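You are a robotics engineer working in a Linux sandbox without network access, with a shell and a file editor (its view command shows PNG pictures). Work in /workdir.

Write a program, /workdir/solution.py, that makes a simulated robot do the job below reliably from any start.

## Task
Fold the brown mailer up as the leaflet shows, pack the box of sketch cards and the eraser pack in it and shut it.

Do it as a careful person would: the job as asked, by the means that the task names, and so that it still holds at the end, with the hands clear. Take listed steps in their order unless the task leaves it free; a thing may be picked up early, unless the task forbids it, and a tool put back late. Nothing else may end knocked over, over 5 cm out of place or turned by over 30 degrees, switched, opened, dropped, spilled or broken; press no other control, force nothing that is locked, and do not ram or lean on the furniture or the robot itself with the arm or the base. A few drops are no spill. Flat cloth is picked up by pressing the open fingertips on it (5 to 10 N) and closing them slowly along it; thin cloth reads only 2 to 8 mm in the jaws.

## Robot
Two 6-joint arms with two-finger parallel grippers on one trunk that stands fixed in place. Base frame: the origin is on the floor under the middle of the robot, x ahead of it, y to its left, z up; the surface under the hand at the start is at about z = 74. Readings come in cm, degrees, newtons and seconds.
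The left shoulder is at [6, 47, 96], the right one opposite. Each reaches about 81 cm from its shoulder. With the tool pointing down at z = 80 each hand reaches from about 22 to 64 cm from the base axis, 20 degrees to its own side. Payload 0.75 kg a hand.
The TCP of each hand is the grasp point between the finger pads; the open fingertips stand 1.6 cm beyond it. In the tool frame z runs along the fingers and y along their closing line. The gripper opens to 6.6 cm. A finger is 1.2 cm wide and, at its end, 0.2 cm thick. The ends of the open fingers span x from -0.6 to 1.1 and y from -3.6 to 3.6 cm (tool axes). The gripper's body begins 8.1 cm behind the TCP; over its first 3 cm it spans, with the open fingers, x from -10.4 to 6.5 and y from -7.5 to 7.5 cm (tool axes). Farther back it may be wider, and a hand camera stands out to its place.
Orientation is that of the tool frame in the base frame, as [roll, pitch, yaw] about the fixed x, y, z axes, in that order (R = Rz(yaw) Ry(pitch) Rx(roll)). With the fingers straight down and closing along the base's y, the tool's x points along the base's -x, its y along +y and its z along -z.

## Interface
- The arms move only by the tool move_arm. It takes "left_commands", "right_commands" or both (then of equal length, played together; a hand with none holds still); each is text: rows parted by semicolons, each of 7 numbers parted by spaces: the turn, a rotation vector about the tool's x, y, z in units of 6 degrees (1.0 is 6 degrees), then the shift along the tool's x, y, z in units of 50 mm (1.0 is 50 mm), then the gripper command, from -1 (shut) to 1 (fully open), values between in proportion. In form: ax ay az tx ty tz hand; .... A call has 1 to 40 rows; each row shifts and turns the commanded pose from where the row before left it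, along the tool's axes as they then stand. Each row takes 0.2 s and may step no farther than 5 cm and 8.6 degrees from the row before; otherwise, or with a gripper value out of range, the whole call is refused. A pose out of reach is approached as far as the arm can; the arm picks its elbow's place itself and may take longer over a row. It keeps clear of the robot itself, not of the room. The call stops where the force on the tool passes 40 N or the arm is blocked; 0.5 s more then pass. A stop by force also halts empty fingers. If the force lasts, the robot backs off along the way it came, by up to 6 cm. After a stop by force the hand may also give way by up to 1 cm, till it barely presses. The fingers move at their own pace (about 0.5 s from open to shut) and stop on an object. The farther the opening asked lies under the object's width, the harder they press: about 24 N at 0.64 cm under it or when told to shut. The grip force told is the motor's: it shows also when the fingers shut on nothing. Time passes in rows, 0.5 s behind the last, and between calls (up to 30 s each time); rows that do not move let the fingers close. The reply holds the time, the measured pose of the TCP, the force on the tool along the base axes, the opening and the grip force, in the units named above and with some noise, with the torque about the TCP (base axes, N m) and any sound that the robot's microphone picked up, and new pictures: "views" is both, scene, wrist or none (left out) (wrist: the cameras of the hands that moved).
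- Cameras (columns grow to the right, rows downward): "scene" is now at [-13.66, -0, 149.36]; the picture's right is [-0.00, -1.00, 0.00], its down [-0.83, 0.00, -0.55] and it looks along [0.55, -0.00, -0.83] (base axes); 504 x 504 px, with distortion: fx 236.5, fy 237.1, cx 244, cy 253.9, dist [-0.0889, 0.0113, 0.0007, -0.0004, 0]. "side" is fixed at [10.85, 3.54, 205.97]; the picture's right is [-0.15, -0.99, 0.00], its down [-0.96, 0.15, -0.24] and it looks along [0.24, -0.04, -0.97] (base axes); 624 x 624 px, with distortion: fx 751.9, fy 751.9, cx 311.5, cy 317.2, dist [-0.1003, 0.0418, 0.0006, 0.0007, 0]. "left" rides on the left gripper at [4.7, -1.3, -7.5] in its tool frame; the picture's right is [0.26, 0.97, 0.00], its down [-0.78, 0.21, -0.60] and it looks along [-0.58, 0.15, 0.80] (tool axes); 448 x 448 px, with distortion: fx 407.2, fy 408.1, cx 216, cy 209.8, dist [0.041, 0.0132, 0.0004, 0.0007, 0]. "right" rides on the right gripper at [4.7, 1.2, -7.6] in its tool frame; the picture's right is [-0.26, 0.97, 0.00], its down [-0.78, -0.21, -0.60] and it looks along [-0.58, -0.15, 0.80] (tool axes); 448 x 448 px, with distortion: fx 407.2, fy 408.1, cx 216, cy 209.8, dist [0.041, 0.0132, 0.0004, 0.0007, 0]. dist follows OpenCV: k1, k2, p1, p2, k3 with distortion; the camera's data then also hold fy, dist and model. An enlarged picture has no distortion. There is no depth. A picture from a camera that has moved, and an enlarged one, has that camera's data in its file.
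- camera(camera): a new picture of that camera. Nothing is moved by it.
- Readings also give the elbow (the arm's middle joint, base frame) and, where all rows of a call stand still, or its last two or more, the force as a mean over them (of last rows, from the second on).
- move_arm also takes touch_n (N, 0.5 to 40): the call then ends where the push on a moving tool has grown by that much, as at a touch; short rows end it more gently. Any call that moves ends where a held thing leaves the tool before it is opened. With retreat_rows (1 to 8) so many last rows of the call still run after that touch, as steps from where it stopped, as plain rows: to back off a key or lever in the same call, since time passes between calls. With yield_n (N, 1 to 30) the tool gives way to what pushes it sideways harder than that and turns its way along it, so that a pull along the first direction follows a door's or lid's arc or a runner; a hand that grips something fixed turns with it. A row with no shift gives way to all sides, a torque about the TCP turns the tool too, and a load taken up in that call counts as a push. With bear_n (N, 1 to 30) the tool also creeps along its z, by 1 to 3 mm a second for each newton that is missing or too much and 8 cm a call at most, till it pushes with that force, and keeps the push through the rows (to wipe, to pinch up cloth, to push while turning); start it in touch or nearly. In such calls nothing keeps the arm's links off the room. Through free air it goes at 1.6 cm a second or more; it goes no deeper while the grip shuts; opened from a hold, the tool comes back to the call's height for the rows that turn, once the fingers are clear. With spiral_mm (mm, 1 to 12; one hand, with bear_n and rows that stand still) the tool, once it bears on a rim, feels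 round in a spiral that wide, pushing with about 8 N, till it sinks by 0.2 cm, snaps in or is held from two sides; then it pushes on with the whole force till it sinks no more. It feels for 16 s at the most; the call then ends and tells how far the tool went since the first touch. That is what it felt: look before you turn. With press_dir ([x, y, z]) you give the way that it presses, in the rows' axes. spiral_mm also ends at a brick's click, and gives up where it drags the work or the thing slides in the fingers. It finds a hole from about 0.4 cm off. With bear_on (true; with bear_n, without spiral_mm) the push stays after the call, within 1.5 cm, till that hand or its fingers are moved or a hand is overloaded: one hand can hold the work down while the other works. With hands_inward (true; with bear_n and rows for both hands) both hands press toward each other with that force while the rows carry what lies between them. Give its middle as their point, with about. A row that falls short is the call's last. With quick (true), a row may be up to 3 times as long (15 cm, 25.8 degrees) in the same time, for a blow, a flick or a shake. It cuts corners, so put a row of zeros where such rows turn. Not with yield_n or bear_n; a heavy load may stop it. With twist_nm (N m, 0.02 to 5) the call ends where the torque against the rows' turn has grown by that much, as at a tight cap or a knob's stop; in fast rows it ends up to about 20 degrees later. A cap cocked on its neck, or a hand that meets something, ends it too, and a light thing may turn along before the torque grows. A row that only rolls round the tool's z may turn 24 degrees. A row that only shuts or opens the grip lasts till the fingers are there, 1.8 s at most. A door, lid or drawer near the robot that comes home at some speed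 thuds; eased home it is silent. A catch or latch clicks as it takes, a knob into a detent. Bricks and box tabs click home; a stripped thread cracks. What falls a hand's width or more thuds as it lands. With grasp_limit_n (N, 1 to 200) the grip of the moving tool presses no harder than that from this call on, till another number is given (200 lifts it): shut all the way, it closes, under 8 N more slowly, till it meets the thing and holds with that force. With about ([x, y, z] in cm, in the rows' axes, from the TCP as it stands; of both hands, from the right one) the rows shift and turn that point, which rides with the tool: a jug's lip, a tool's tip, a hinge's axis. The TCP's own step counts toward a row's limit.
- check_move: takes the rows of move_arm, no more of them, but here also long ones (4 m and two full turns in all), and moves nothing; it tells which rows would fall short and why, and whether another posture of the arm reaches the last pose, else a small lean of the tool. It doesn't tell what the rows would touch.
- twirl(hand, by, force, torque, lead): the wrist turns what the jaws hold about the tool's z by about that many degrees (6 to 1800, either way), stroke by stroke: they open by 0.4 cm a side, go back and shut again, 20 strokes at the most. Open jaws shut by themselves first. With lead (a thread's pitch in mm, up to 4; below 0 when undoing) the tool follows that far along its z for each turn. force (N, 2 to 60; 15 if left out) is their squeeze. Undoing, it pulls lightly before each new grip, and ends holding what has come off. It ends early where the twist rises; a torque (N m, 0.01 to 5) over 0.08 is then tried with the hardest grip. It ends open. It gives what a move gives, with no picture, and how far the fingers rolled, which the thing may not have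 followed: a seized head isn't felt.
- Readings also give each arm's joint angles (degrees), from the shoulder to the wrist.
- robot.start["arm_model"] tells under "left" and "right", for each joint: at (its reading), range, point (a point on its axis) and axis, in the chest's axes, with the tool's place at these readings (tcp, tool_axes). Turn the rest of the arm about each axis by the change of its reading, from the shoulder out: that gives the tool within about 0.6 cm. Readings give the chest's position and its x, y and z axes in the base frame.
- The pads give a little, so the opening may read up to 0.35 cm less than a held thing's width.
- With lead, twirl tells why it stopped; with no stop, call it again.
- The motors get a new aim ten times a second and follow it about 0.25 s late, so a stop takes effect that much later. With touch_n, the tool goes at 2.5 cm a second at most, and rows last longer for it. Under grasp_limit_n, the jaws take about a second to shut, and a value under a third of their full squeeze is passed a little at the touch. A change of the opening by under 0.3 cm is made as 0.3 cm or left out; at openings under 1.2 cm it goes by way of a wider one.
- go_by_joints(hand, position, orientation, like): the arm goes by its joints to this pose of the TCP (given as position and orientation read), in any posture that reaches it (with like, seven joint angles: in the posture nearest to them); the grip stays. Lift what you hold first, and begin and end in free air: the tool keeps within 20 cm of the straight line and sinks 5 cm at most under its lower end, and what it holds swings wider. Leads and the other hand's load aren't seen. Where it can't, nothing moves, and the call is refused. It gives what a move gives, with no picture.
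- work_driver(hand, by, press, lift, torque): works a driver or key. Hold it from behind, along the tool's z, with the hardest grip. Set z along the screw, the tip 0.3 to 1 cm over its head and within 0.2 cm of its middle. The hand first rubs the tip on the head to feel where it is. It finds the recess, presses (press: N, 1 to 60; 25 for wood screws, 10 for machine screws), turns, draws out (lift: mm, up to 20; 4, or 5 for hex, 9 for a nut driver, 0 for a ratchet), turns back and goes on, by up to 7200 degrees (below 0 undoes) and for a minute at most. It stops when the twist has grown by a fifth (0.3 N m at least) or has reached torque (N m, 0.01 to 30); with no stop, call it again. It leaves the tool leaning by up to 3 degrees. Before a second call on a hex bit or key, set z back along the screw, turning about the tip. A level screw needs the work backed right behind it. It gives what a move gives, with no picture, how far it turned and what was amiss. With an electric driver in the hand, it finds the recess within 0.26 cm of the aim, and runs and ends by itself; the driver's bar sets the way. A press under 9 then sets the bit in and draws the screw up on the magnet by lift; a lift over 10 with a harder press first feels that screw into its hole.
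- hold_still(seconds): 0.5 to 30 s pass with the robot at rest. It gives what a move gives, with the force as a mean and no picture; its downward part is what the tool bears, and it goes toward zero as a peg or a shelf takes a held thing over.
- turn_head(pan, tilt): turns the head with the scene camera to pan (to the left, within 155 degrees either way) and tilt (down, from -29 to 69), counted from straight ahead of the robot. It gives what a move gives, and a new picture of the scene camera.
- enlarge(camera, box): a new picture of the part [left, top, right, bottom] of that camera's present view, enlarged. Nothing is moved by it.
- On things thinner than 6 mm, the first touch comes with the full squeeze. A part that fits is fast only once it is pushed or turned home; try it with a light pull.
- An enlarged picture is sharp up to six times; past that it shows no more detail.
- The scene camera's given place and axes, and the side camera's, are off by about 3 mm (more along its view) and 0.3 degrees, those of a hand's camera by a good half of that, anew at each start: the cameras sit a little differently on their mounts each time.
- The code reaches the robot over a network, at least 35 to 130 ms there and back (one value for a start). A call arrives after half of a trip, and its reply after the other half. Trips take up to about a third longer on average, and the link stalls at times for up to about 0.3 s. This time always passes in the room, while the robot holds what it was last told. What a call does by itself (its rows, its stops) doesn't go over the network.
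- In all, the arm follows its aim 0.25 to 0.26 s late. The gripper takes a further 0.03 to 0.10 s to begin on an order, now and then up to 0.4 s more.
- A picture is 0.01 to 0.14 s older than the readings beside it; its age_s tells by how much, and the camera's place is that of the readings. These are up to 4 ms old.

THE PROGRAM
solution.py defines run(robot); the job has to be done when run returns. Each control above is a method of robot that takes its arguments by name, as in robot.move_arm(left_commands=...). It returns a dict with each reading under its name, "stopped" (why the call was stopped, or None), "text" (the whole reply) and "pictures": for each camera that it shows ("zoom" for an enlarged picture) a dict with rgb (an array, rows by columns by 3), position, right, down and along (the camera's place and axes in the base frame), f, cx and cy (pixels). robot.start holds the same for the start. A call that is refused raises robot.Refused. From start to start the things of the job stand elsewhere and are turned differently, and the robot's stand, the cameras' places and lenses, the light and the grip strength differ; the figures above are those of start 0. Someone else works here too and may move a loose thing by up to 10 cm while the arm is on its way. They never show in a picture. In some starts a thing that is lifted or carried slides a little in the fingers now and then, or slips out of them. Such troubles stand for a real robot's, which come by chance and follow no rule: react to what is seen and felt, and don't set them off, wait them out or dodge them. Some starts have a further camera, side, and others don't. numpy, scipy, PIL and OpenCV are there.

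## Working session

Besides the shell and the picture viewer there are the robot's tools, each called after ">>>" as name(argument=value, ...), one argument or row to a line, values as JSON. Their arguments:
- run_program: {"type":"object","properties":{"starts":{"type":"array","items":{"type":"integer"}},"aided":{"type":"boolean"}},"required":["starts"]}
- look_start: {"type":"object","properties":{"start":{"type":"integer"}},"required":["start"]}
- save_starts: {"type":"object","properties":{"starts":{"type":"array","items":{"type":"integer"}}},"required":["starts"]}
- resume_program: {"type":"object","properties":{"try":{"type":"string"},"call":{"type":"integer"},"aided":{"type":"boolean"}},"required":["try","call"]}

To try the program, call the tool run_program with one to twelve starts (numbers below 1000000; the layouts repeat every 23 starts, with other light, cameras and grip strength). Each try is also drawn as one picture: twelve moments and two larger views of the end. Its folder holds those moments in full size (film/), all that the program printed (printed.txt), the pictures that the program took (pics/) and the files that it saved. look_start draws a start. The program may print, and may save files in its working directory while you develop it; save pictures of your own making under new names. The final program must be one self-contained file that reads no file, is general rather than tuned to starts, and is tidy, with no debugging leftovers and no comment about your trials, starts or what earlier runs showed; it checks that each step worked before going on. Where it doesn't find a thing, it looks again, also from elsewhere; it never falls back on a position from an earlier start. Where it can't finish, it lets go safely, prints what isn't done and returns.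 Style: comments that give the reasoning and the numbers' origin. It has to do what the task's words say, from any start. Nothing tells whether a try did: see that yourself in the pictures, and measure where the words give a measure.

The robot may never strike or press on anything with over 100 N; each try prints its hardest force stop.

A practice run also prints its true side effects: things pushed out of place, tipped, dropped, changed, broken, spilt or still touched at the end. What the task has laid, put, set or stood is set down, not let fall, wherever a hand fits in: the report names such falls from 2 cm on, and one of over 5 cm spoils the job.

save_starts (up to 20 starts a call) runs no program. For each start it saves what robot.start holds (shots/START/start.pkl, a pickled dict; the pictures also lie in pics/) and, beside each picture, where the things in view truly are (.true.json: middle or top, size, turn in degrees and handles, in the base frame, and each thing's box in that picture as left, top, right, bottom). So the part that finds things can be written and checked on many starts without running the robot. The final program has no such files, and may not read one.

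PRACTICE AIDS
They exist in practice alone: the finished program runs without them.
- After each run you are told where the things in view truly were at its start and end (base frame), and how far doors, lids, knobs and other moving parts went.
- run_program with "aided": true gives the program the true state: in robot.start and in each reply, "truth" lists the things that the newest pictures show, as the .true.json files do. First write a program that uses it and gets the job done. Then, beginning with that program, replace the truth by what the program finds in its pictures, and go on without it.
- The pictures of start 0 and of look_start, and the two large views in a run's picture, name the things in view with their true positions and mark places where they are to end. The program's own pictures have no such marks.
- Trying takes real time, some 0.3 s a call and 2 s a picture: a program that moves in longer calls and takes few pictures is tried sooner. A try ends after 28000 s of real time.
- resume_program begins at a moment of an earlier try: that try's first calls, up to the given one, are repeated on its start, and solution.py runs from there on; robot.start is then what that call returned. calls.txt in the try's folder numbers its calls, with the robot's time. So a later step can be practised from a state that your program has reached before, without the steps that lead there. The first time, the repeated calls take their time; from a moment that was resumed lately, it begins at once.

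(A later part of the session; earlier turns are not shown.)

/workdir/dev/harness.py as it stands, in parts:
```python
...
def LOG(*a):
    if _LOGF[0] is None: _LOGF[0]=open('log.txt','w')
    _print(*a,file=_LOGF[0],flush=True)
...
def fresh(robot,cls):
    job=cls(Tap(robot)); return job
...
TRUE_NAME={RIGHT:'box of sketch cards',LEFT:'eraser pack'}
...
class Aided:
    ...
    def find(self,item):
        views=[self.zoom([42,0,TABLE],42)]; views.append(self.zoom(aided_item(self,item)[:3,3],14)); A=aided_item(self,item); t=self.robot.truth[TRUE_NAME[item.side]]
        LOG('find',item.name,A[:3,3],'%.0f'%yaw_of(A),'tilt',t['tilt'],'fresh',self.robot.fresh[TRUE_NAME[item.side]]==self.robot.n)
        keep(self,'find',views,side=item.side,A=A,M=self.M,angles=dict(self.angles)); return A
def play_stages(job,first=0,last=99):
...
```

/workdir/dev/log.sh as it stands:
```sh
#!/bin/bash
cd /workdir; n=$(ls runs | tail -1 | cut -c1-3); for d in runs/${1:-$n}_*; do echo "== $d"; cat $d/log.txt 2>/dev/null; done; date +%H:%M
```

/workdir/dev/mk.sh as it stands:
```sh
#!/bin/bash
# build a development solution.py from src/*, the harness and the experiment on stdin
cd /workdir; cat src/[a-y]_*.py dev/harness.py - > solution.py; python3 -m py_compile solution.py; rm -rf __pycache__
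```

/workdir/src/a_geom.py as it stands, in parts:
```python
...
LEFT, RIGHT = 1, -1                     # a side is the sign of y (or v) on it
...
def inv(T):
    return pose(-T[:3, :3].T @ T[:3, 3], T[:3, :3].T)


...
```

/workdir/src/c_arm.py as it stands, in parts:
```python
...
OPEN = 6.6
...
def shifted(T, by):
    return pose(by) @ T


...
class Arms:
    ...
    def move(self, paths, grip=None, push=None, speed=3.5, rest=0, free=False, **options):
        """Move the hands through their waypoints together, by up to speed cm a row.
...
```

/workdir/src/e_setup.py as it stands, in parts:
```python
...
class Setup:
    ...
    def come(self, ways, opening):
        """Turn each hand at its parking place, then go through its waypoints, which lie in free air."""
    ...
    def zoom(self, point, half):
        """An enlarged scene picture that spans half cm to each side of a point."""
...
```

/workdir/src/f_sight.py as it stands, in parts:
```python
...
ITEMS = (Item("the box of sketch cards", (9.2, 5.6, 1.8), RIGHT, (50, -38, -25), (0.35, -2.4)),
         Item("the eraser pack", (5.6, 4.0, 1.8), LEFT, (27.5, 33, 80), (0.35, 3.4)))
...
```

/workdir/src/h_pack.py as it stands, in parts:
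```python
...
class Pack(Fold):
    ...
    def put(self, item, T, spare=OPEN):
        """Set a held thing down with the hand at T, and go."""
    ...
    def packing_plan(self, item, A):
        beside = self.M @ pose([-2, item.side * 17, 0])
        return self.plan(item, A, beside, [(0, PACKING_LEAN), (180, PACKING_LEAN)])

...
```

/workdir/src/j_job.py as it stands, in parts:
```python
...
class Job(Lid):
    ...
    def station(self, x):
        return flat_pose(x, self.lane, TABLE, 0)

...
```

>>> run_program(
  starts=[1,3,4,5],
  aided=true,
)

```text
start 1: the program ran to its end; ended at 790 s after 336 calls; force stops 0; side effects: none; picture: runs/054_start1/film.png
truly, at the start (base frame, cm): brown mailer middle [39.2, -14.4, 74.1], turned -89.0 degrees; box of sketch cards middle [54.5, -30.6, 74.9], turned 164.0 degrees; brown mailer inside top [39.6, -14.4, 74.3], turned -89.0 degrees; eraser pack middle [55.5, 4.5, 74.9], turned -156.0 degrees; brown mailer left inner wall middle [38.8, 3.5, 74.1], turned to 0.0 degrees (shut 90.0, open 0.0); brown mailer left wall top middle [38.9, 0.6, 74.1], turned to 0.0 degrees (shut 90.0, open 0.0); brown mailer left outer wall middle [38.9, -2.4, 74.1], turned to -0.0 degrees (shut 90.0, open 0.0); brown mailer left front ear middle [30.5, -3.1, 74.1], turned to -0.0 degrees (shut 90.0, open 0.0); brown mailer left back ear middle [47.4, -2.6, 74.1], turned to 0.0 degrees (shut 90.0, open 0.0); brown mailer right inner wall middle [39.7, -32.3, 74.1], turned to 0.0 degrees (shut 90.0, open 0.0); brown mailer right wall top middle [39.6, -29.4, 74.1], turned to 0.0 degrees (shut 90.0, open 0.0); brown mailer right back ear middle [48.0, -25.8, 74.1], turned to 0.0 degrees (shut 90.0,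 open 0.0); brown mailer right outer wall middle [39.5, -26.4, 74.1], turned to -0.0 degrees (shut 90.0, open 0.0); brown mailer front wall middle [30.7, -14.6, 74.1], turned to 0.0 degrees (shut 90.0, open 0.0); brown mailer right front ear middle [31.1, -26.2, 74.1], turned to -0.0 degrees (shut 90.0, open 0.0); brown mailer right lid wing middle [56.6, -24.1, 74.1], turned to 0.0 degrees (shut 90.0, open 0.0)
truly, at the end (base frame, cm): brown mailer middle [40.0, -5.5, 74.1], turned -90.0 degrees; box of sketch cards middle [48.3, -46.5, 76.8], turned 152.0 degrees; brown mailer inside top [40.4, -5.5, 74.3], turned -90.0 degrees; eraser pack middle [28.1, 26.7, 74.9], turned 80.0 degrees; brown mailer right lid wing middle [46.1, -15.7, 85.3], turned to 0.0 degrees (shut 90.0, open 0.0); brown mailer tuck flap middle [46.1, -5.5, 93.2], turned to 0.0 degrees (shut 90.0, open 0.0); brown mailer right wall top middle [40.1, -14.5, 79.5], turned to 79.7 degrees (shut 90.0, open 0.0); stump cup middle [34.0, 36.0, 77.0], turned -80.0 degrees; board clip middle [45.8, 29.5, 77.9], turned -90.0 degrees; drawing board middle [53.0, 33.5, 82.2], turned -90.0 degrees; brown mailer right front ear middle [36.8, -14.5, 76.7], turned to 89.5 degrees (shut 90.0, open 0.0); board clip middle [45.8, 37.5, 77.9], turned -90.0 degrees; brown mailer left lid wing middle [46.0, 4.6, 85.3], turned to 0.0 degrees (shut 90.0, open 0.0); brown mailer right outer wall middle [40.1, -14.9, 76.8], turned to 89.6 degrees (shut 90.0, open 0.0); brown mailer right inner wall middle [40.1, -14.2, 77.0], turned to 99.4 degrees (shut 90.0, open 0.0); brown mailer lid middle [46.1, -5.5, 85.2], turned to 0.3 degrees (shut 90.0, open 0.0)
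truly, parts that move: brown mailer left inner wall turns from 90 (shut) to 0 (open) degrees: 0 at the start, 0 to 108.8 on the way, 99 at the end; brown mailer left wall top turns from 90 (shut) to 0 (open) degrees: 0 at the start, 0 to 99.3 on the way, 80.1 at the end; brown mailer left outer wall turns from 90 (shut) to 0 (open) degrees: -0 at the start, -0 to 90.5 on the way, 89.6 at the end; brown mailer left front ear turns from 90 (shut) to 0 (open) degrees: -0 at the start, -46.5 to 172 on the way, 89.5 at the end; brown mailer left back ear turns from 90 (shut) to 0 (open) degrees: 0 at the start, -47 to 172 on the way, 89.5 at the end; brown mailer right inner wall turns from 90 (shut) to 0 (open) degrees: 0 at the start, 0 to 112.4 on the way, 99.4 at the end; brown mailer right wall top turns from 90 (shut) to 0 (open) degrees: 0 at the start, 0 to 98.9 on the way, 79.7 at the end; brown mailer right back ear turns from 90 (shut) to 0 (open) degrees: 0 at the start, -47.8 to 172 on the way, 89.5 at the end
packing the box of sketch cards: the box of sketch cards was not gripped
packing the box of sketch cards: the box of sketch cards was not gripped
packing the box of sketch cards: the box of sketch cards was not gripped
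packing the box of sketch cards: the box of sketch cards was not gripped
packing the box of sketch cards: the box of sketch cards was not gripped
packing the box of sketch cards: the box of sketch cards was not gripped
packing the box of sketch cards: the box of sketch cards was not gripped
NOT DONE: packing the box of sketch cards

start 3: the program ran to its end; ended at 925 s after 386 calls; force stops 0; side effects: none; picture: runs/054_start3/film.png
truly, at the start (base frame, cm): brown mailer middle [33.2, -1.1, 74.1], turned -122.0 degrees; box of sketch cards middle [35.2, -29.3, 74.9], turned -79.0 degrees; brown mailer inside top [33.5, -1.3, 74.3], turned -122.0 degrees; eraser pack middle [54.3, 23.3, 74.9], turned -133.0 degrees; brown mailer right back ear middle [34.3, -15.4, 74.1], turned to 0.0 degrees (shut 90.0, open 0.0); brown mailer right lid wing middle [42.4, -18.7, 74.1], turned to 0.0 degrees (shut 90.0, open 0.0); brown mailer right wall top middle [25.3, -13.9, 74.1], turned to 0.0 degrees (shut 90.0, open 0.0); brown mailer right inner wall middle [23.8, -16.4, 74.1], turned to 0.0 degrees (shut 90.0, open 0.0); brown mailer right outer wall middle [26.9, -11.3, 74.1], turned to -0.0 degrees (shut 90.0, open 0.0); brown mailer front wall middle [26.0, 3.4, 74.1], turned to 0.0 degrees (shut 90.0, open 0.0); brown mailer left front ear middle [32.1, 13.2, 74.1], turned to -0.0 degrees (shut 90.0, open 0.0); brown mailer lid middle [47.6, -10.0, 74.1], turned to -0.0 degrees (shut 90.0, open 0.0); brown mailer back wall middle [40.5, -5.6, 74.1], turned to -0.0 degrees (shut 90.0, open 0.0); brown mailer left outer wall middle [39.5, 9.1, 74.1], turned to -0.0 degrees (shut 90.0, open 0.0); brown mailer left wall top middle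 [41.1, 11.6, 74.1], turned to 0.0 degrees (shut 90.0, open 0.0); brown mailer tuck flap middle [54.5, -14.2, 74.1], turned to -0.0 degrees (shut 90.0, open 0.0)
truly, at the end (base frame, cm): brown mailer middle [55.0, -0.3, 74.1], turned -91.0 degrees; box of sketch cards middle [54.5, -3.2, 75.2], turned 0.0 degrees; brown mailer inside top [55.4, -0.3, 74.3], turned -91.0 degrees; eraser pack middle [54.4, 3.4, 75.2], turned 179.0 degrees; board clip middle [45.8, 39.5, 77.9], turned -90.0 degrees; stump cup middle [34.0, 46.0, 77.0], turned -80.0 degrees; drawing board middle [53.0, 43.5, 82.2], turned -90.0 degrees; board clip middle [45.8, 47.5, 77.9], turned -90.0 degrees; brown mailer left lid wing middle [56.4, 8.2, 83.6], turned to 78.5 degrees (shut 90.0, open 0.0); brown mailer tuck flap middle [52.9, -0.3, 89.5], turned to 57.7 degrees (shut 90.0, open 0.0); brown mailer right lid wing middle [56.2, -8.9, 83.6], turned to 78.6 degrees (shut 90.0, open 0.0); board holder middle [49.0, 43.5, 76.0], turned -90.0 degrees; brown mailer left wall top middle [55.1, 8.7, 79.5], turned to 87.2 degrees (shut 90.0, open 0.0); brown mailer left front ear middle [51.8, 8.7, 76.7], turned to 89.5 degrees (shut 90.0, open 0.0); brown mailer right wall top middle [54.8, -9.4, 79.5], turned to 87.0 degrees (shut 90.0, open 0.0); brown mailer right front ear middle [51.5, -9.3, 76.7], turned to 89.5 degrees (shut 90.0, open 0.0)
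truly, parts that move: brown mailer right back ear turns from 90 (shut) to 0 (open) degrees: 0 at the start, -47.5 to 172 on the way, 89.5 at the end; brown mailer right lid wing turns from 90 (shut) to 0 (open) degrees: 0 at the start, -0.1 to 87.5 on the way, 78.6 at the end; brown mailer right wall top turns from 90 (shut) to 0 (open) degrees: 0 at the start, 0 to 99.2 on the way, 87 at the end; brown mailer right inner wall turns from 90 (shut) to 0 (open) degrees: 0 at the start, 0 to 111.6 on the way, 92.2 at the end; brown mailer right outer wall turns from 90 (shut) to 0 (open) degrees: -0 at the start, -0 to 90.6 on the way, 89.4 at the end; brown mailer front wall turns from 90 (shut) to 0 (open) degrees: 0 at the start, 0 to 153.7 on the way, 89.9 at the end; brown mailer left front ear turns from 90 (shut) to 0 (open) degrees: -0 at the start, -45.8 to 172 on the way, 89.5 at the end; brown mailer lid turns from 90 (shut) to 0 (open) degrees: -0 at the start, -1 to 46.6 on the way, 29.9 at the end
shutting the lid: a hand has no hold of the board
shutting the lid: a move was cut short: row 1 (row 1: the arm is stretched; short by 0.9 cm and 0.0 degrees)
shutting the lid: the right hand did not get where it was meant to
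shutting the lid: a move was cut short: row 1 (row 1: the arm is stretched; short by 0.5 cm and 1.0 degrees)
shutting the lid: the right hand did not get where it was meant to
shutting the lid: the right hand did not get where it was meant to
shutting the lid: the right hand did not get where it was meant to
NOT DONE: shutting the lid

start 4: the program ran to its end; ended at 177 s after 102 calls; force stops 0; side effects: none; picture: runs/054_start4/film.png
truly, at the start (base frame, cm): brown mailer middle [35.9, -5.5, 74.1], turned -121.0 degrees; box of sketch cards middle [50.4, -34.3, 74.9], turned 160.0 degrees; brown mailer inside top [36.2, -5.7, 74.3], turned -121.0 degrees; eraser pack middle [63.7, 12.1, 74.9], turned 114.0 degrees; brown mailer right lid wing middle [45.4, -23.0, 74.1], turned to 0.0 degrees (shut 90.0, open 0.0); brown mailer right back ear middle [37.2, -19.8, 74.1], turned to 0.0 degrees (shut 90.0, open 0.0); brown mailer tuck flap middle [57.4, -18.3, 74.1], turned to -0.0 degrees (shut 90.0, open 0.0); brown mailer lid middle [50.5, -14.2, 74.1], turned to -0.0 degrees (shut 90.0, open 0.0); brown mailer right inner wall middle [26.7, -20.9, 74.1], turned to 0.0 degrees (shut 90.0, open 0.0); brown mailer front wall middle [28.6, -1.2, 74.1], turned to 0.0 degrees (shut 90.0, open 0.0); brown mailer right wall top middle [28.2, -18.4, 74.1], turned to 0.0 degrees (shut 90.0, open 0.0); brown mailer left front ear middle [34.6, 8.7, 74.1], turned to -0.0 degrees (shut 90.0, open 0.0); brown mailer right outer wall middle [29.8, -15.8, 74.1], turned to -0.0 degrees (shut 90.0, open 0.0); brown mailer back wall middle [43.3, -9.9, 74.1], turned to -0.0 degrees (shut 90.0, open 0.0); brown mailer left outer wall middle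 [42.0, 4.8, 74.1], turned to -0.0 degrees (shut 90.0, open 0.0); brown mailer left wall top middle [43.5, 7.4, 74.1], turned to 0.0 degrees (shut 90.0, open 0.0)
truly, at the end (base frame, cm): brown mailer middle [35.9, -5.5, 74.1], turned -121.0 degrees; box of sketch cards middle [49.4, -43.8, 74.9], turned 154.0 degrees; brown mailer inside top [36.2, -5.7, 74.3], turned -121.0 degrees; eraser pack middle [63.7, 12.1, 74.9], turned 114.0 degrees; stump cup middle [39.0, 36.0, 77.0], turned -80.0 degrees; board clip middle [49.2, 30.5, 77.9], turned -96.0 degrees; brown mailer right inner wall middle [26.7, -20.9, 74.1], turned to 0.0 degrees (shut 90.0, open 0.0); brown mailer right back ear middle [37.2, -19.8, 74.1], turned to 0.0 degrees (shut 90.0, open 0.0); brown mailer right wall top middle [28.2, -18.4, 74.1], turned to 0.0 degrees (shut 90.0, open 0.0); brown mailer right outer wall middle [29.8, -15.8, 74.1], turned to -0.0 degrees (shut 90.0, open 0.0); drawing board middle [56.2, 33.9, 82.2], turned -96.0 degrees; board clip middle [50.0, 38.4, 77.9], turned -96.0 degrees; brown mailer right lid wing middle [45.4, -23.0, 74.1], turned to 0.0 degrees (shut 90.0, open 0.0); brown mailer right front ear middle [22.7, -11.2, 74.1], turned to -0.0 degrees (shut 90.0, open 0.0); brown mailer left front ear middle [34.6, 8.7, 74.1], turned to -0.0 degrees (shut 90.0, open 0.0); board holder middle [52.7, 34.2, 76.0], turned -96.0 degrees
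truly, parts that move: brown mailer right lid wing turns from 90 (shut) to 0 (open) degrees: 0 at the start, 0 to 0 on the way, 0 at the end; brown mailer right back ear turns from 90 (shut) to 0 (open) degrees: 0 at the start, 0 to 0 on the way, 0 at the end; brown mailer tuck flap turns from 90 (shut) to 0 (open) degrees: -0 at the start, -0 to -0 on the way, -0 at the end; brown mailer lid turns from 90 (shut) to 0 (open) degrees: -0 at the start, -0 to -0 on the way, -0 at the end; brown mailer right inner wall turns from 90 (shut) to 0 (open) degrees: 0 at the start, 0 to 0 on the way, 0 at the end; brown mailer front wall turns from 90 (shut) to 0 (open) degrees: 0 at the start, 0 to 0 on the way, 0 at the end; brown mailer right wall top turns from 90 (shut) to 0 (open) degrees: 0 at the start, 0 to 0 on the way, 0 at the end; brown mailer left front ear turns from 90 (shut) to 0 (open) degrees: -0 at the start, -0 to -0 on the way, -0 at the end
setting the eraser pack aside: a finger came down on the eraser pack
setting the eraser pack aside: a finger came down on the eraser pack
setting the eraser pack aside: a finger came down on the eraser pack
setting the eraser pack aside: a finger came down on the eraser pack
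setting the eraser pack aside: a finger came down on the eraser pack
setting the eraser pack aside: a finger came down on the eraser pack
NOT DONE: setting the eraser pack aside

start 5: the program ran to its end; ended at 826 s after 328 calls; force stops 0; side effects: none; picture: runs/054_start5/film.png
truly, at the start (base frame, cm): brown mailer middle [37.5, 9.1, 74.1], turned -109.0 degrees; box of sketch cards middle [52.5, -27.2, 74.9], turned 132.0 degrees; brown mailer inside top [37.9, 8.9, 74.3], turned -109.0 degrees; eraser pack middle [61.3, 29.7, 74.9], turned 168.0 degrees; brown mailer right inner wall middle [31.6, -7.9, 74.1], turned to 0.0 degrees (shut 90.0, open 0.0); brown mailer left front ear middle [33.3, 22.8, 74.1], turned to -0.0 degrees (shut 90.0, open 0.0); brown mailer right wall top middle [32.6, -5.1, 74.1], turned to 0.0 degrees (shut 90.0, open 0.0); brown mailer left outer wall middle [41.4, 20.4, 74.1], turned to -0.0 degrees (shut 90.0, open 0.0); brown mailer left wall top middle [42.4, 23.2, 74.1], turned to 0.0 degrees (shut 90.0, open 0.0); brown mailer right outer wall middle [33.6, -2.3, 74.1], turned to -0.0 degrees (shut 90.0, open 0.0); brown mailer left inner wall middle [43.4, 26.0, 74.1], turned to 0.0 degrees (shut 90.0, open 0.0); brown mailer right back ear middle [41.7, -4.6, 74.1], turned to 0.0 degrees (shut 90.0, open 0.0); brown mailer front wall middle [29.4, 11.9, 74.1], turned to 0.0 degrees (shut 90.0, open 0.0); brown mailer right front ear middle [25.7, 0.9, 74.1], turned to -0.0 degrees (shut 90.0, open 0.0); brown mailer left back ear middle [49.2, 17.3, 74.1], turned to 0.0 degrees (shut 90.0, open 0.0); brown mailer right lid wing middle [50.3, -6.1, 74.1], turned to 0.0 degrees (shut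 90.0, open 0.0)
truly, at the end (base frame, cm): brown mailer middle [40.3, -0.1, 74.1], turned -90.0 degrees; box of sketch cards middle [48.7, -40.4, 76.8], turned 149.0 degrees; brown mailer inside top [40.7, -0.1, 74.3], turned -90.0 degrees; eraser pack middle [27.1, 33.1, 74.9], turned 80.0 degrees; brown mailer left lid wing middle [46.2, 10.1, 85.3], turned to 0.0 degrees (shut 90.0, open 0.0); brown mailer right lid wing middle [46.2, -10.2, 85.3], turned to 0.0 degrees (shut 90.0, open 0.0); brown mailer left wall top middle [40.3, 8.9, 79.5], turned to 79.5 degrees (shut 90.0, open 0.0); brown mailer tuck flap middle [46.3, -0.1, 93.2], turned to 0.0 degrees (shut 90.0, open 0.0); brown mailer right wall top middle [40.2, -9.1, 79.5], turned to 79.4 degrees (shut 90.0, open 0.0); brown mailer left front ear middle [37.0, 8.9, 76.7], turned to 89.5 degrees (shut 90.0, open 0.0); brown mailer left outer wall middle [40.3, 9.3, 76.8], turned to 89.6 degrees (shut 90.0, open 0.0); brown mailer right front ear middle [37.0, -9.1, 76.7], turned to 89.5 degrees (shut 90.0, open 0.0); brown mailer left inner wall middle [40.3, 8.6, 77.0], turned to 99.6 degrees (shut 90.0, open 0.0); brown mailer right outer wall middle [40.2, -9.4, 76.8], turned to 89.6 degrees (shut 90.0, open 0.0); brown mailer right inner wall middle [40.2, -8.7, 77.0], turned to 99.7 degrees (shut 90.0, open 0.0); board clip middle [45.8, 44.5, 77.9], turned -90.0 degrees
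truly, parts that move: brown mailer right inner wall turns from 90 (shut) to 0 (open) degrees: 0 at the start, 0 to 114.1 on the way, 99.7 at the end; brown mailer left front ear turns from 90 (shut) to 0 (open) degrees: -0 at the start, -46.4 to 172 on the way, 89.5 at the end; brown mailer right wall top turns from 90 (shut) to 0 (open) degrees: 0 at the start, 0 to 98.8 on the way, 79.4 at the end; brown mailer left outer wall turns from 90 (shut) to 0 (open) degrees: -0 at the start, -0 to 90.5 on the way, 89.6 at the end; brown mailer left wall top turns from 90 (shut) to 0 (open) degrees: 0 at the start, 0 to 99 on the way, 79.5 at the end; brown mailer right outer wall turns from 90 (shut) to 0 (open) degrees: -0 at the start, -0 to 90.6 on the way, 89.6 at the end; brown mailer left inner wall turns from 90 (shut) to 0 (open) degrees: 0 at the start, 0 to 114.4 on the way, 99.6 at the end; brown mailer right back ear turns from 90 (shut) to 0 (open) degrees: 0 at the start, -47.7 to 172 on the way, 89.5 at the end
packing the box of sketch cards: the box of sketch cards was not gripped
packing the box of sketch cards: the box of sketch cards was not gripped
packing the box of sketch cards: the box of sketch cards was not gripped
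packing the box of sketch cards: the box of sketch cards was not gripped
packing the box of sketch cards: the box of sketch cards was not gripped
packing the box of sketch cards: the box of sketch cards was not gripped
packing the box of sketch cards: the box of sketch cards was not gripped
NOT DONE: packing the box of sketch cards
```

```bash
cd /workdir; for s in 1 5; do echo == $s; grep -E "^find the box|pick:|put:|pack:|set_aside:" runs/054_start$s/log.txt | head -22 | cut -c1-150; done; echo == 3; sed -n '/stage 11/,$p' runs/054_start3/log.txt | head -60 | cut -c1-190 | sed 's/BEr.*FEl=90?* //; s/Inr=.*Rml=[0-9]*?*//'
```

```text
== 1
find the box of sketch cards [ 54.89 -29.85  74.  ] 164 tilt 0 fresh True
  #25 pick:1118<set_aside | r 14.8 -16.6 0.7 lag 0.0 0.0 0.1 F -0 -0 2 o6.60
  #26 pick:1121<set_aside | r 14.7 -16.6 0.7 lag 0.2 0.1 0.1 F -3 -0 2 o5.56
  #27 set_aside:1154<clear_away | r 9.6 -30.0 2.0 lag 0.0 -0.1 0.0 F 5 1 -4 o5.56
  #28 put:1133<set_aside | r 9.4 -30.0 0.7 lag 0.1 -0.0 0.1 F -2 -0 3 o5.56
  #29 put:1135<set_aside | r 9.3 -30.0 0.6 lag 0.3 -0.0 0.2 F -3 1 2 o6.60
find the box of sketch cards [ 49.75 -43.68  74.  ] 154 tilt 0 fresh True
  #39 pick:1118<set_aside | l 16.8 18.5 0.8 lag 0.0 0.0 0.0 F -5 4 2 o6.60
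  #40 pick:1121<set_aside | l 16.8 18.3 0.9 lag -0.0 0.2 -0.1 F -5 4 2 o5.48
  #41 set_aside:1154<clear_away | l -10.5 41.3 2.2 lag -0.2 0.3 -0.2 F -3 2 2 o5.48
  #42 put:1133<set_aside | l -10.5 41.4 1.0 lag -0.3 0.2 -0.2 F -2 2 5 o5.48
  #43 put:1135<set_aside | l -10.4 41.3 0.9 lag -0.4 0.3 -0.1 F -2 1 2 o6.60
find the box of sketch cards [ 49.75 -43.68  74.  ] 154 tilt 0 fresh True
  #254 pick:1118<pack | r 8.9 -38.7 0.6 lag 0.2 -0.2 0.2 F -1 -0 1 o6.60
  #255 pick:1121<pack | r 8.8 -38.9 0.5 lag 0.3 -0.0 0.3 F -0 0 0 o1.76
find the box of sketch cards [ 49.65 -43.98  74.  ] 153 tilt 90 fresh True
  #266 pick:1118<pack | r 8.8 -39.1 0.7 lag 0.1 -0.1 0.1 F 1 -0 2 o6.60
  #267 pick:1121<pack | r 8.8 -39.2 0.7 lag 0.2 -0.0 0.1 F 0 0 4 o1.76
find the box of sketch cards [ 49.45 -44.18  74.  ] 153 tilt 90 fresh True
  #278 pick:1118<pack | r 8.7 -39.5 0.7 lag 0.1 0.1 0.1 F 1 0 2 o6.56
  #279 pick:1121<pack | r 8.5 -39.4 0.5 lag 0.2 0.0 0.3 F -1 -1 2 o1.76
find the box of sketch cards [ 49.35 -44.48  74.  ] 153 tilt 90 fresh True
== 5
find the box of sketch cards [ 52.27 -27.23  74.  ] 132 tilt 0 fresh True
  #25 pick:1118<set_aside | r 26.0 -29.5 0.8 lag 0.0 0.2 0.0 F 0 1 2 o6.59
  #26 pick:1121<set_aside | r 25.9 -29.5 0.6 lag 0.1 0.2 0.2 F 1 0 4 o5.54
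  #27 set_aside:1154<clear_away | r 27.2 -40.2 1.8 lag 0.2 -0.1 0.2 F 2 2 -4 o5.54
  #28 put:1133<set_aside | r 27.1 -40.3 0.7 lag 0.3 -0.0 0.1 F 2 -0 6 o5.54
  #29 put:1135<set_aside | r 27.1 -40.3 0.6 lag 0.3 0.0 0.2 F -1 -2 2 o6.59
find the box of sketch cards [ 49.68 -38.03  74.  ] 155 tilt 0 fresh True
  #38 pick:1118<set_aside | l 15.7 27.4 0.6 lag 0.1 -0.2 0.2 F 0 -1 1 o6.59
  #39 pick:1121<set_aside | l 15.6 27.4 0.3 lag 0.2 -0.1 0.5 F 3 1 3 o5.47
  #40 set_aside:1154<clear_away | l -16.8 19.4 2.3 lag -0.2 0.1 -0.3 F 3 -2 -2 o5.47
  #41 put:1133<set_aside | l -17.0 19.5 0.9 lag 0.0 -0.0 -0.1 F 1 -1 2 o5.47
  #42 put:1135<set_aside | l -17.2 19.6 0.7 lag 0.2 -0.1 0.1 F -0 -1 0 o6.56
find the box of sketch cards [ 49.68 -38.03  74.  ] 155 tilt 0 fresh True
  #246 pick:1118<pack | r 9.5 -37.8 0.6 lag 0.3 -0.1 0.2 F 1 -0 3 o6.59
  #247 pick:1121<pack | r 9.3 -38.0 0.4 lag 0.5 0.1 0.4 F -1 -1 0 o1.76
find the box of sketch cards [ 49.48 -38.43  74.  ] 154 tilt 90 fresh True
  #258 pick:1118<pack | r 9.2 -38.5 0.6 lag 0.4 0.2 0.2 F -1 -1 2 o6.56
  #259 pick:1121<pack | r 9.3 -38.5 0.6 lag 0.3 0.2 0.2 F -2 -1 3 o1.76
find the box of sketch cards [ 49.18 -38.93  74.  ] 153 tilt 90 fresh True
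  #270 pick:1118<pack | r 9.2 -38.7 0.7 lag 0.1 -0.1 0.1 F -0 0 2 o6.59
  #271 pick:1121<pack | r 9.1 -38.8 0.6 lag 0.2 -0.0 0.2 F 0 0 2 o1.76
find the box of sketch cards [ 49.08 -39.13  74.  ] 153 tilt 90 fresh True
== 3
==== stage 11
  #288 come:613<hold_rim | l -2.0 9.9 6.5 lag -0.0 0.0 0.1 F -3 4 1 o0.00
  #289 hold_rim:1194<bend_flap | l -1.9 8.9 5.7 lag -0.1 0.0 -0.1 F -1 1 23 o0.00
  #291 come:613<bend_flap | r 6.1 -9.3 21.5 lag -0.0 -0.0 0.2 F -4 -2 1 o3.45
  #292 bend_flap:1208<shut | r 6.1 -6.1 19.2 lag -0.0 0.1 0.1 F -4 -3 -0 o3.45
  #293 pinch:625<bend_flap | r 6.1 -6.1 19.2 lag -0.1 0.1 0.1 F -6 -5 0 o0.18
  #294 bend_flap:1210<shut | r 3.9 -6.2 18.1 lag -0.0 0.2 0.2 F 0 1 0 o0.18
  #295 bend_flap:1211<shut | r 4.0 -6.3 18.0 lag -0.1 0.3 0.2 F 1 -1 -4 o2.97
  #296 leave:607<bend_flap | r -8.1 -27.4 30.2 lag -0.0 0.0 -0.2 F 3 2 0 o2.97
  #297 leave:607<unhold | l -8.1 26.7 30.1 lag -0.0 -0.2 -0.1 F 2 -3 1 o0.00
T#299 look [40.4, 0.1, 74.1] 0.0 tilt 0  Wgl=1 back=90? front=90? lid=1? tuck=56
  #302 come:613<wings_in | l 5.6 13.7 15.9 lag 0.0 -0.0 0.2 F -4 1 0 o3.52 | r 5.6 -13.8 16.0 lag 0.1 0.1 0.1 F -4 -2 1 o3.59
  #303 wings_in:1228<shut | l 5.8 11.5 12.6 lag -0.0 -0.2 0.3 F -3 2 2 o3.52 | r 5.9 -11.4 12.9 lag -0.1 0.2 -0.0 F -3 -2 0 o3.59
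  #304 pinch:625<wings_in | l 5.8 11.3 12.8 lag -0.1 0.0 0.1 F -5 4 1 o0.18 | r 5.9 -11.4 12.9 lag -0.1 0.1 -0.0 F -4 -4 1 o0.18
  #305 wings_in:1231<shut | l 5.7 11.2 12.8 lag 0.2 0.1 0.1 F -8 3 3 o0.18 | r 6.0 -11.3 12.9 lag -0.1 0.1 0.0 F -6 -4 0 o0.18
  #306 wings_in:1232<shut | l 3.1 8.3 12.8 lag -0.1 -0.2 0.1 F -4 6 3 o0.18 | r 3.1 -8.4 13.0 lag -0.2 0.3 -0.1 F -2 -6 3 o0.18
  #307 wings_in:1236<shut | l -2.0 8.3 6.9 lag -0.0 -0.1 0.0 F -4 6 9 o0.20 | r -2.0 -8.3 7.0 lag -0.0 0.1 -0.1 F -2 -2 9 o0.20
  #309 wings_in:1238<shut | l -1.9 8.2 6.8 lag -0.1 -0.0 0.1 F -1 4 2 o0.20 | r -2.0 -8.4 6.9 lag -0.0 0.2 0.0 F -3 -4 4 o0.20
  #310 wings_in:1239<shut | l -1.9 8.0 6.8 lag -0.2 0.2 0.1 F -1 4 2 o1.58 | r -2.0 -8.2 6.8 lag 0.0 -0.0 0.1 F 0 -1 2 o1.61
  #311 leave:607<wings_in | l -16.0 27.2 30.0 lag -0.0 -0.2 -0.0 F 2 -3 -1 o1.58 | r -15.9 -27.5 30.0 lag -0.1 0.5 0.0 F 3 3 -1 o1.61
T#313 look [48.5, -0.5, 74.1] -1.0 tilt 0  Wgr=78 Wgl=78 back=90? front=90? tuck=46
  #315 come:613<wings_in | l 0.7 9.5 16.0 lag -0.1 -0.1 0.2 F -3 5 1 o3.48 | r 0.6 -9.6 15.9 lag 0.0 0.2 0.2 F -5 -6 0 o3.48
  #316 wings_in:1228<shut | l 3.8 9.6 13.2 lag -0.8 -0.6 -0.2 F -4 5 3 o3.43 | r 3.8 -9.7 13.1 lag -0.8 0.8 -0.2 F -2 -5 4 o3.45
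  #317 pinch:625<wings_in | l 3.5 9.2 12.8 lag -0.5 -0.3 0.1 F -2 2 1 o0.00 | r 3.4 -9.1 13.0 lag -0.4 0.2 -0.0 F -2 -2 1 o0.00
!! shutting the lid: a hand has no hold of the board
  #318 withdraw:653<shut | l 3.5 9.2 12.7 lag -0.0 0.1 0.1 F -3 2 1 o0.99
  #319 withdraw:653<shut | l -0.1 10.1 17.3 lag 0.0 -0.1 0.3 F 4 -4 -1 o0.99
  #320 withdraw:653<shut | l -0.2 10.0 19.7 lag 0.1 -0.0 0.3 F 0 -1 -3 o0.99
  #321 leave:607<withdraw | l -16.5 27.0 30.2 lag 0.1 0.0 -0.2 F 2 -2 1 o0.99
  #322 withdraw:653<shut | r 3.4 -8.9 12.9 lag -0.0 -0.1 -0.0 F -2 -2 1 o0.99
  #323 withdraw:653<shut | r -0.2 -9.9 17.4 lag 0.0 0.0 0.4 F 4 5 -1 o0.99
  #324 withdraw:653<shut | r -0.3 -9.8 19.7 lag 0.1 0.0 0.3 F 1 1 -1 o0.99
  #325 leave:607<withdraw | r -16.2 -27.0 30.1 lag 0.1 0.1 -0.1 F 1 3 1 o0.99
  #326 park:603<withdraw | l -16.5 27.1 29.8 lag 0.1 -0.0 0.2 F -3 2 -2 o0.99 | r -16.2 -27.0 30.0 lag 0.1 0.0 0.0 F -3 -0 -2 o0.99
T#328 look [54.6, -0.4, 74.1] -1.0 tilt 0  Wgr=77 Wgl=77 back=90? front=90? lid=28? tuck=52
  #330 come:613<tuck_in | r 0.5 -2.7 17.1 lag -0.2 -0.2 -0.2 F 1 1 2 o4.00
  #331 tuck_in:1279<shut | r 0.6 -2.6 15.0 lag 0.0 -0.2 0.8 F 2 1 4 o3.98
   >> right hand out of reach, approached as far as the arm can: row 1 (row 1: the arm is stretched; short by 0.9 cm and 0.0 degrees)
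  #332 go:1273<tuck_in | r 0.5 -2.5 14.9 lag 0.0 0.0 0.0 F -0 1 2 o4.00
!! shutting the lid: a move was cut short: row 1 (row 1: the arm is stretched; short by 0.9 cm and 0.0 degrees)
  #333 withdraw:653<shut | r 0.5 -2.5 15.0 lag -0.0 -0.1 -0.1 F 2 2 1 o4.95
  #334 withdraw:653<shut | r -0.2 -4.5 21.1 lag 0.1 -0.2 -0.7 F 8 7 1 o4.95
  #335 withdraw:653<shut | r -0.3 -4.5 21.1 lag 0.1 -0.2 -0.6 F 8 6 1 o4.95
  #336 leave:607<withdraw | r -22.1 -27.2 31.3 lag 0.0 -0.0 -1.3 F 2 2 2 o4.95
  #337 park:603<withdraw | l -22.5 26.7 29.9 lag -0.1 0.1 0.1 F -2 -1 -1 o0.99 | r -22.4 -27.4 31.1 lag 0.3 0.1 -1.1 F -3 -2 -2 o4.95
T#339 look [55.0, -0.3, 74.1] -1.0 tilt 0  Wgr=79 Wgl=79 back=90? front=90? lid=30? tuck=58
  #341 come:613<tuck_in | r 0.1 -2.7 15.6 lag -0.2 -0.2 1.0 F 2 1 2 o3.85
!! shutting the lid: the right hand did not get where it was meant to
   >> right hand out of reach, approached as far as the arm can: row 1 (row 1: the arm is stretched; short by 0.9 cm and 1.0 degrees)
  #342 withdraw:653<shut | r 0.1 -2.7 15.3 lag 0.0 0.0 0.0 F 2 1 2 o3.87
  #343 withdraw:653<shut | r -1.1 -4.5 21.9 lag 0.5 -0.4 -0.8 F 7 7 0 o3.76
  #344 withdraw:653<shut | r -1.1 -4.6 21.9 lag 0.5 -0.4 -0.8 F 7 5 -0 o3.76
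  #345 leave:607<withdraw | r -23.1 -27.6 30.7 lag 0.6 0.2 -0.7 F 2 2 1 o3.76
  #346 park:603<withdraw | l -22.9 26.6 30.0 lag -0.1 0.0 0.0 F -0 -0 1 o0.99 | r -23.0 -27.6 30.4 lag 0.5 0.3 -0.4 F -3 -2 -2 o3.76
T#348 look [55.0, -0.3, 74.1] -1.0 tilt 0  Wgr=79 Wgl=79 back=90? front=90? lid=30? tuck=58
  #350 come:613<tuck_in | r 0.2 -2.8 15.7 lag -0.3 -0.1 0.9 F 1 1 2 o3.76
   >> right hand out of reach, approached as far as the arm can: row 1 (row 1: the arm is stretched; short by 0.5 cm and 1.0 degrees)
  #351 tuck_in:1279<shut | r 0.2 -2.8 15.7 lag 0.0 0.0 0.0 F 1 -0 2 o3.76
!! shutting the lid: a move was cut short: row 1 (row 1: the arm is stretched; short by 0.5 cm and 1.0 degrees)
  #352 withdraw:653<shut | r 0.1 -2.5 16.2 lag 0.1 -0.3 -0.5 F -1 -1 -0 o4.77
```

```bash
cd /workdir && dev/mk.sh <<'EOF'
class J(Aided,Job): pass
def run(robot):
    job=fresh(robot,J); play_stages(job,0,1); item=ITEMS[0]
    job.M=job.station(39.5)
    for k in range(2):
        A=job.find(item); G,way=job.packing_plan(item,A); T=A@G
        job.come({RIGHT:[shifted(T,9*Z),shifted(T,3*Z)]},OPEN); job.robot.camera(camera='right')
        job.arms.move({RIGHT:T},speed=.8,rest=1); job.robot.camera(camera='right'); job.zoom(A[:3,3],8); LOG(job.robot.truth[TRUE_NAME[RIGHT]], inv(A)@job.arms[RIGHT].now)
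        job.arms.move({},grip={RIGHT:0},grasp_limit_n=12); job.robot.camera(camera='right'); job.zoom(A[:3,3],8); LOG(job.robot.truth[TRUE_NAME[RIGHT]])
        job.put(item,T)
EOF
```

```text
(no output)
```

>>> run_program(
  starts=[5],
  aided=true,
)

```text
start 5: the program ran to its end; ended at 100 s after 60 calls; force stops 0; side effects: none; picture: runs/055_start5/film.png
truly, at the start (base frame, cm): brown mailer middle [37.5, 9.1, 74.1], turned -109.0 degrees; box of sketch cards middle [52.5, -27.2, 74.9], turned 132.0 degrees; brown mailer inside top [37.9, 8.9, 74.3], turned -109.0 degrees; eraser pack middle [61.3, 29.7, 74.9], turned 168.0 degrees; brown mailer right inner wall middle [31.6, -7.9, 74.1], turned to 0.0 degrees (shut 90.0, open 0.0); brown mailer left front ear middle [33.3, 22.8, 74.1], turned to -0.0 degrees (shut 90.0, open 0.0); brown mailer right wall top middle [32.6, -5.1, 74.1], turned to 0.0 degrees (shut 90.0, open 0.0); brown mailer left outer wall middle [41.4, 20.4, 74.1], turned to -0.0 degrees (shut 90.0, open 0.0); brown mailer left wall top middle [42.4, 23.2, 74.1], turned to 0.0 degrees (shut 90.0, open 0.0); brown mailer right outer wall middle [33.6, -2.3, 74.1], turned to -0.0 degrees (shut 90.0, open 0.0); brown mailer left inner wall middle [43.4, 26.0, 74.1], turned to 0.0 degrees (shut 90.0, open 0.0); brown mailer right back ear middle [41.7, -4.6, 74.1], turned to 0.0 degrees (shut 90.0, open 0.0); brown mailer front wall middle [29.4, 11.9, 74.1], turned to 0.0 degrees (shut 90.0, open 0.0); brown mailer right front ear middle [25.7, 0.9, 74.1], turned to -0.0 degrees (shut 90.0, open 0.0); brown mailer left back ear middle [49.2, 17.3, 74.1], turned to 0.0 degrees (shut 90.0, open 0.0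); brown mailer right lid wing middle [50.3, -6.1, 74.1], turned to 0.0 degrees (shut 90.0, open 0.0)
truly, at the end (base frame, cm): brown mailer middle [37.5, 9.1, 74.1], turned -109.0 degrees; box of sketch cards middle [49.7, -38.7, 74.9], turned 153.0 degrees; brown mailer inside top [37.9, 8.9, 74.3], turned -109.0 degrees; eraser pack middle [61.3, 29.7, 74.9], turned 168.0 degrees; brown mailer left front ear middle [33.3, 22.8, 74.1], turned to -0.0 degrees (shut 90.0, open 0.0); brown mailer left wall top middle [42.4, 23.2, 74.1], turned to 0.0 degrees (shut 90.0, open 0.0); brown mailer left inner wall middle [43.4, 26.0, 74.1], turned to 0.0 degrees (shut 90.0, open 0.0); brown mailer left outer wall middle [41.4, 20.4, 74.1], turned to -0.0 degrees (shut 90.0, open 0.0); brown mailer front wall middle [29.4, 11.9, 74.1], turned to 0.0 degrees (shut 90.0, open 0.0); board clip middle [45.8, 44.5, 77.9], turned -90.0 degrees; brown mailer right inner wall middle [31.6, -7.9, 74.1], turned to 0.0 degrees (shut 90.0, open 0.0); brown mailer left back ear middle [49.2, 17.3, 74.1], turned to 0.0 degrees (shut 90.0, open 0.0); stump cup middle [34.0, 51.0, 77.0], turned -80.0 degrees; drawing board middle [53.0, 48.5, 82.2], turned -90.0 degrees; brown mailer right wall top middle [32.6, -5.1, 74.1], turned to 0.0 degrees (shut 90.0, open 0.0); board clip middle [45.8, 52.5, 77.9], turned -90.0 degrees
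truly, parts that move: brown mailer right inner wall turns from 90 (shut) to 0 (open) degrees: 0 at the start, 0 to 0 on the way, 0 at the end; brown mailer left front ear turns from 90 (shut) to 0 (open) degrees: -0 at the start, -0 to -0 on the way, -0 at the end; brown mailer right wall top turns from 90 (shut) to 0 (open) degrees: 0 at the start, 0 to 0 on the way, 0 at the end; brown mailer left outer wall turns from 90 (shut) to 0 (open) degrees: -0 at the start, -0 to -0 on the way, -0 at the end; brown mailer left wall top turns from 90 (shut) to 0 (open) degrees: 0 at the start, 0 to 0 on the way, 0 at the end; brown mailer right outer wall turns from 90 (shut) to 0 (open) degrees: -0 at the start, -0 to -0 on the way, -0 at the end; brown mailer left inner wall turns from 90 (shut) to 0 (open) degrees: 0 at the start, 0 to 0 on the way, 0 at the end; brown mailer right back ear turns from 90 (shut) to 0 (open) degrees: 0 at the start, 0 to 0 on the way, 0 at the end
all done, t=66
```

```bash
cd /workdir && dev/log.sh | tail -24 | cut -c1-170; ls runs/055*/pics | tail -14 | tr '\n' ' '; grep -A3 "stage 9" runs/054_start5/log.txt | cut -c1-150; grep -B1 -A12 "stage 9" runs/054_start5/log.txt | grep "#24" | cut -c1-150;  grep -A8 "stage 9" runs/054_start3/log.txt | cut -c1-150
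```

```text
 [ 0.24 -0.01 -0.97  0.63]
 [ 0.    0.    0.    1.  ]]
  #42 run:1589<<module> | r 10.1 -38.3 0.6 lag 0.2 0.2 0.2 F -0 -1 2 o5.54
   >> taken
{'name': 'box of sketch cards', 'centre': [49.9, -38.5, 74.9], 'size': [9.2, 5.6, 1.8], 'yaw': 154.0, 'tilt': 0, 'foot_top_z': [74.0, 75.8]}
  #45 put:1133<run | r 10.1 -38.2 0.6 lag 0.2 0.1 0.2 F -0 -0 6 o5.54
  #46 put:1135<run | r 10.0 -38.3 0.5 lag 0.3 0.2 0.3 F -2 -1 2 o6.59
  #47 leave:607<put | r -7.6 -27.0 30.3 lag 0.1 0.0 -0.3 F 0 -0 -2 o6.59
find the box of sketch cards [ 49.59 -38.42  74.  ] 154 tilt 0 fresh True
  #50 come:613<run | r 10.0 -38.4 3.7 lag 0.1 0.0 0.1 F 0 -0 2 o6.59
   >> taken
  #52 run:1588<<module> | r 9.9 -38.5 0.6 lag 0.2 0.1 0.2 F 0 -1 2 o6.59
   >> taken
{'name': 'box of sketch cards', 'centre': [49.8, -38.4, 74.9], 'size': [9.2, 5.6, 1.8], 'yaw': 154.0, 'tilt': 0, 'foot_top_z': [74.0, 75.8]} [[-0.97  0.01 -0.24  0.13]
 [ 0.01  1.    0.    0.15]
 [ 0.24  0.   -0.97  0.63]
 [ 0.    0.    0.    1.  ]]
  #55 run:1589<<module> | r 9.9 -38.5 0.6 lag 0.2 0.1 0.2 F -1 -1 5 o5.54
   >> taken
{'name': 'box of sketch cards', 'centre': [49.7, -38.7, 74.9], 'size': [9.2, 5.6, 1.8], 'yaw': 153.0, 'tilt': 0, 'foot_top_z': [74.0, 75.8]}
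  #58 put:1133<run | r 9.9 -38.5 0.6 lag 0.2 0.1 0.2 F 0 0 6 o5.54
  #59 put:1135<run | r 9.8 -38.6 0.5 lag 0.3 0.1 0.3 F -1 -1 2 o6.59
  #60 leave:607<put | r -7.6 -27.1 30.4 lag 0.1 0.1 -0.4 F -0 -0 -2 o6.59
07:18
059_zoom.json 059_zoom.png 060_zoom.json 060_zoom.png 063_right.json 063_right.png 066_right.json 066_right.png 067_zoom.json 067_zoom.png 069_right.json 069_right.png 070_zoom.json 070_zoom.png ==== stage 9
find the box of sketch cards [ 49.68 -38.03  74.  ] 155 tilt 0 fresh True
  #245 come:613<pick | r 9.4 -38.1 3.5 lag 0.4 0.2 0.3 F -0 -1 2 o6.59
  #246 pick:1118<pack | r 9.5 -37.8 0.6 lag 0.3 -0.1 0.2 F 1 -0 3 o6.59
  #245 come:613<pick | r 9.4 -38.1 3.5 lag 0.4 0.2 0.3 F -0 -1 2 o6.59
  #246 pick:1118<pack | r 9.5 -37.8 0.6 lag 0.3 -0.1 0.2 F 1 -0 3 o6.59
  #247 pick:1121<pack | r 9.3 -38.0 0.4 lag 0.5 0.1 0.4 F -1 -1 0 o1.76
  #248 withdraw:653<pack_item | r 9.1 -38.1 0.3 lag 0.2 0.1 0.1 F 0 0 2 o2.72
  #249 withdraw:653<pack_item | r 7.8 -37.3 6.1 lag 0.3 -0.1 0.1 F 4 2 -2 o2.72
==== stage 9
find the box of sketch cards [ 49.96 -37.91  74.  ] -25 tilt 0 fresh True
  #260 come:613<pick | r 9.5 -38.1 3.7 lag 0.4 -0.2 0.1 F 1 0 2 o6.60
  #261 pick:1118<pack | r 9.6 -38.2 0.6 lag 0.3 -0.1 0.2 F -0 -0 2 o6.60
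  #262 pick:1121<pack | r 9.6 -38.2 0.5 lag 0.3 -0.1 0.3 F 0 2 2 o5.54
  #263 pack:1169<pack_item | r -2.1 -17.1 1.8 lag 0.1 0.1 0.2 F 3 3 -4 o5.54
  #264 pack:1171<pack_item | r 0.3 -2.7 2.1 lag 0.1 0.3 0.5 F 1 0 1 o5.54
  #265 put:1133<pack | r 0.3 -2.6 0.8 lag 0.0 0.2 0.2 F 1 1 8 o5.54
  #266 put:1135<pack | r 0.1 -2.7 0.5 lag 0.2 0.3 0.6 F -2 -2 2 o6.20
```

```bash
cd /workdir && sed -n '243,248p' runs/054_start5/calls.txt; dev/mk.sh <<'EOF'
def run(robot):
    def pics():
        robot.camera(camera='right'); r=robot.enlarge(camera='scene',box=[315,170,395,250]); LOG([t for t in r['truth'] if 'sketch' in t['name']])
    pics()
    for g in (0.85,0.7,-1):
        r=robot.move_arm(right_commands='0 0 0 0 0 0 %f'%g,grasp_limit_n=12); LOG(r['right_opening'],r['right_finger_force'],r['right_position']); pics()
EOF
```

```text
243 655.7 s enlarge
244 655.9 s enlarge
245 660.2 s move_arm
246 661.9 s move_arm
247 665.4 s move_arm
248 666.6 s move_arm
```

>>> resume_program(
  try="054_start5",
  call=246,
  aided=true,
)

```text
start 5: the program ran to its end; ended at 668 s after 11 calls; force stops 0; side effects: sketch cards is still touched; picture: runs/056_start5/film.png
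truly, at the start (base frame, cm): brown mailer middle [37.5, 9.1, 74.1], turned -109.0 degrees; box of sketch cards middle [52.5, -27.2, 74.9], turned 132.0 degrees; brown mailer inside top [37.9, 8.9, 74.3], turned -109.0 degrees; eraser pack middle [61.3, 29.7, 74.9], turned 168.0 degrees; brown mailer right inner wall middle [31.6, -7.9, 74.1], turned to 0.0 degrees (shut 90.0, open 0.0); brown mailer left front ear middle [33.3, 22.8, 74.1], turned to -0.0 degrees (shut 90.0, open 0.0); brown mailer right wall top middle [32.6, -5.1, 74.1], turned to 0.0 degrees (shut 90.0, open 0.0); brown mailer left outer wall middle [41.4, 20.4, 74.1], turned to -0.0 degrees (shut 90.0, open 0.0); brown mailer left wall top middle [42.4, 23.2, 74.1], turned to 0.0 degrees (shut 90.0, open 0.0); brown mailer right outer wall middle [33.6, -2.3, 74.1], turned to -0.0 degrees (shut 90.0, open 0.0); brown mailer left inner wall middle [43.4, 26.0, 74.1], turned to 0.0 degrees (shut 90.0, open 0.0); brown mailer right back ear middle [41.7, -4.6, 74.1], turned to 0.0 degrees (shut 90.0, open 0.0); brown mailer front wall middle [29.4, 11.9, 74.1], turned to 0.0 degrees (shut 90.0, open 0.0); brown mailer right front ear middle [25.7, 0.9, 74.1], turned to -0.0 degrees (shut 90.0, open 0.0); brown mailer left back ear middle [49.2, 17.3, 74.1], turned to 0.0 degrees (shut 90.0, open 0.0); brown mailer right lid wing middle [50.3, -6.1, 74.1], turned to 0.0 degrees (shut 90.0, open 0.0)
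truly, at the end (base frame, cm): brown mailer middle [40.3, -0.1, 74.1], turned -90.0 degrees; box of sketch cards middle [49.6, -38.4, 76.8], turned 154.0 degrees; brown mailer inside top [40.7, -0.1, 74.3], turned -90.0 degrees; eraser pack middle [27.1, 33.1, 74.9], turned 80.0 degrees; brown mailer right back ear middle [43.6, -9.1, 76.7], turned to 89.5 degrees (shut 90.0, open 0.0); brown mailer right lid wing middle [46.2, -10.2, 85.3], turned to 0.0 degrees (shut 90.0, open 0.0); brown mailer right outer wall middle [40.2, -9.4, 76.8], turned to 89.6 degrees (shut 90.0, open 0.0); brown mailer right wall top middle [40.2, -9.1, 79.5], turned to 79.4 degrees (shut 90.0, open 0.0); brown mailer right inner wall middle [40.2, -8.7, 77.0], turned to 99.7 degrees (shut 90.0, open 0.0); brown mailer left lid wing middle [46.2, 10.1, 85.3], turned to 0.0 degrees (shut 90.0, open 0.0); brown mailer right front ear middle [37.0, -9.1, 76.7], turned to 89.5 degrees (shut 90.0, open 0.0); brown mailer left wall top middle [40.3, 8.9, 79.5], turned to 79.5 degrees (shut 90.0, open 0.0); brown mailer tuck flap middle [46.3, -0.1, 93.2], turned to 0.0 degrees (shut 90.0, open 0.0); brown mailer left front ear middle [37.0, 8.9, 76.7], turned to 89.5 degrees (shut 90.0, open 0.0); board clip middle [45.8, 44.5, 77.9], turned -90.0 degrees; brown mailer left outer wall middle [40.3, 9.3, 76.8], turned to 89.6 degrees (shut 90.0, open 0.0)
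truly, parts that move: brown mailer right inner wall turns from 90 (shut) to 0 (open) degrees: 0 at the start, 0 to 114.1 on the way, 99.7 at the end; brown mailer left front ear turns from 90 (shut) to 0 (open) degrees: -0 at the start, -46.4 to 172 on the way, 89.5 at the end; brown mailer right wall top turns from 90 (shut) to 0 (open) degrees: 0 at the start, 0 to 98.8 on the way, 79.4 at the end; brown mailer left outer wall turns from 90 (shut) to 0 (open) degrees: -0 at the start, -0 to 90.5 on the way, 89.6 at the end; brown mailer left wall top turns from 90 (shut) to 0 (open) degrees: 0 at the start, 0 to 99 on the way, 79.5 at the end; brown mailer right outer wall turns from 90 (shut) to 0 (open) degrees: -0 at the start, -0 to 90.6 on the way, 89.6 at the end; brown mailer left inner wall turns from 90 (shut) to 0 (open) degrees: 0 at the start, 0 to 114.4 on the way, 99.6 at the end; brown mailer right back ear turns from 90 (shut) to 0 (open) degrees: 0 at the start, -47.7 to 172 on the way, 89.5 at the end
```

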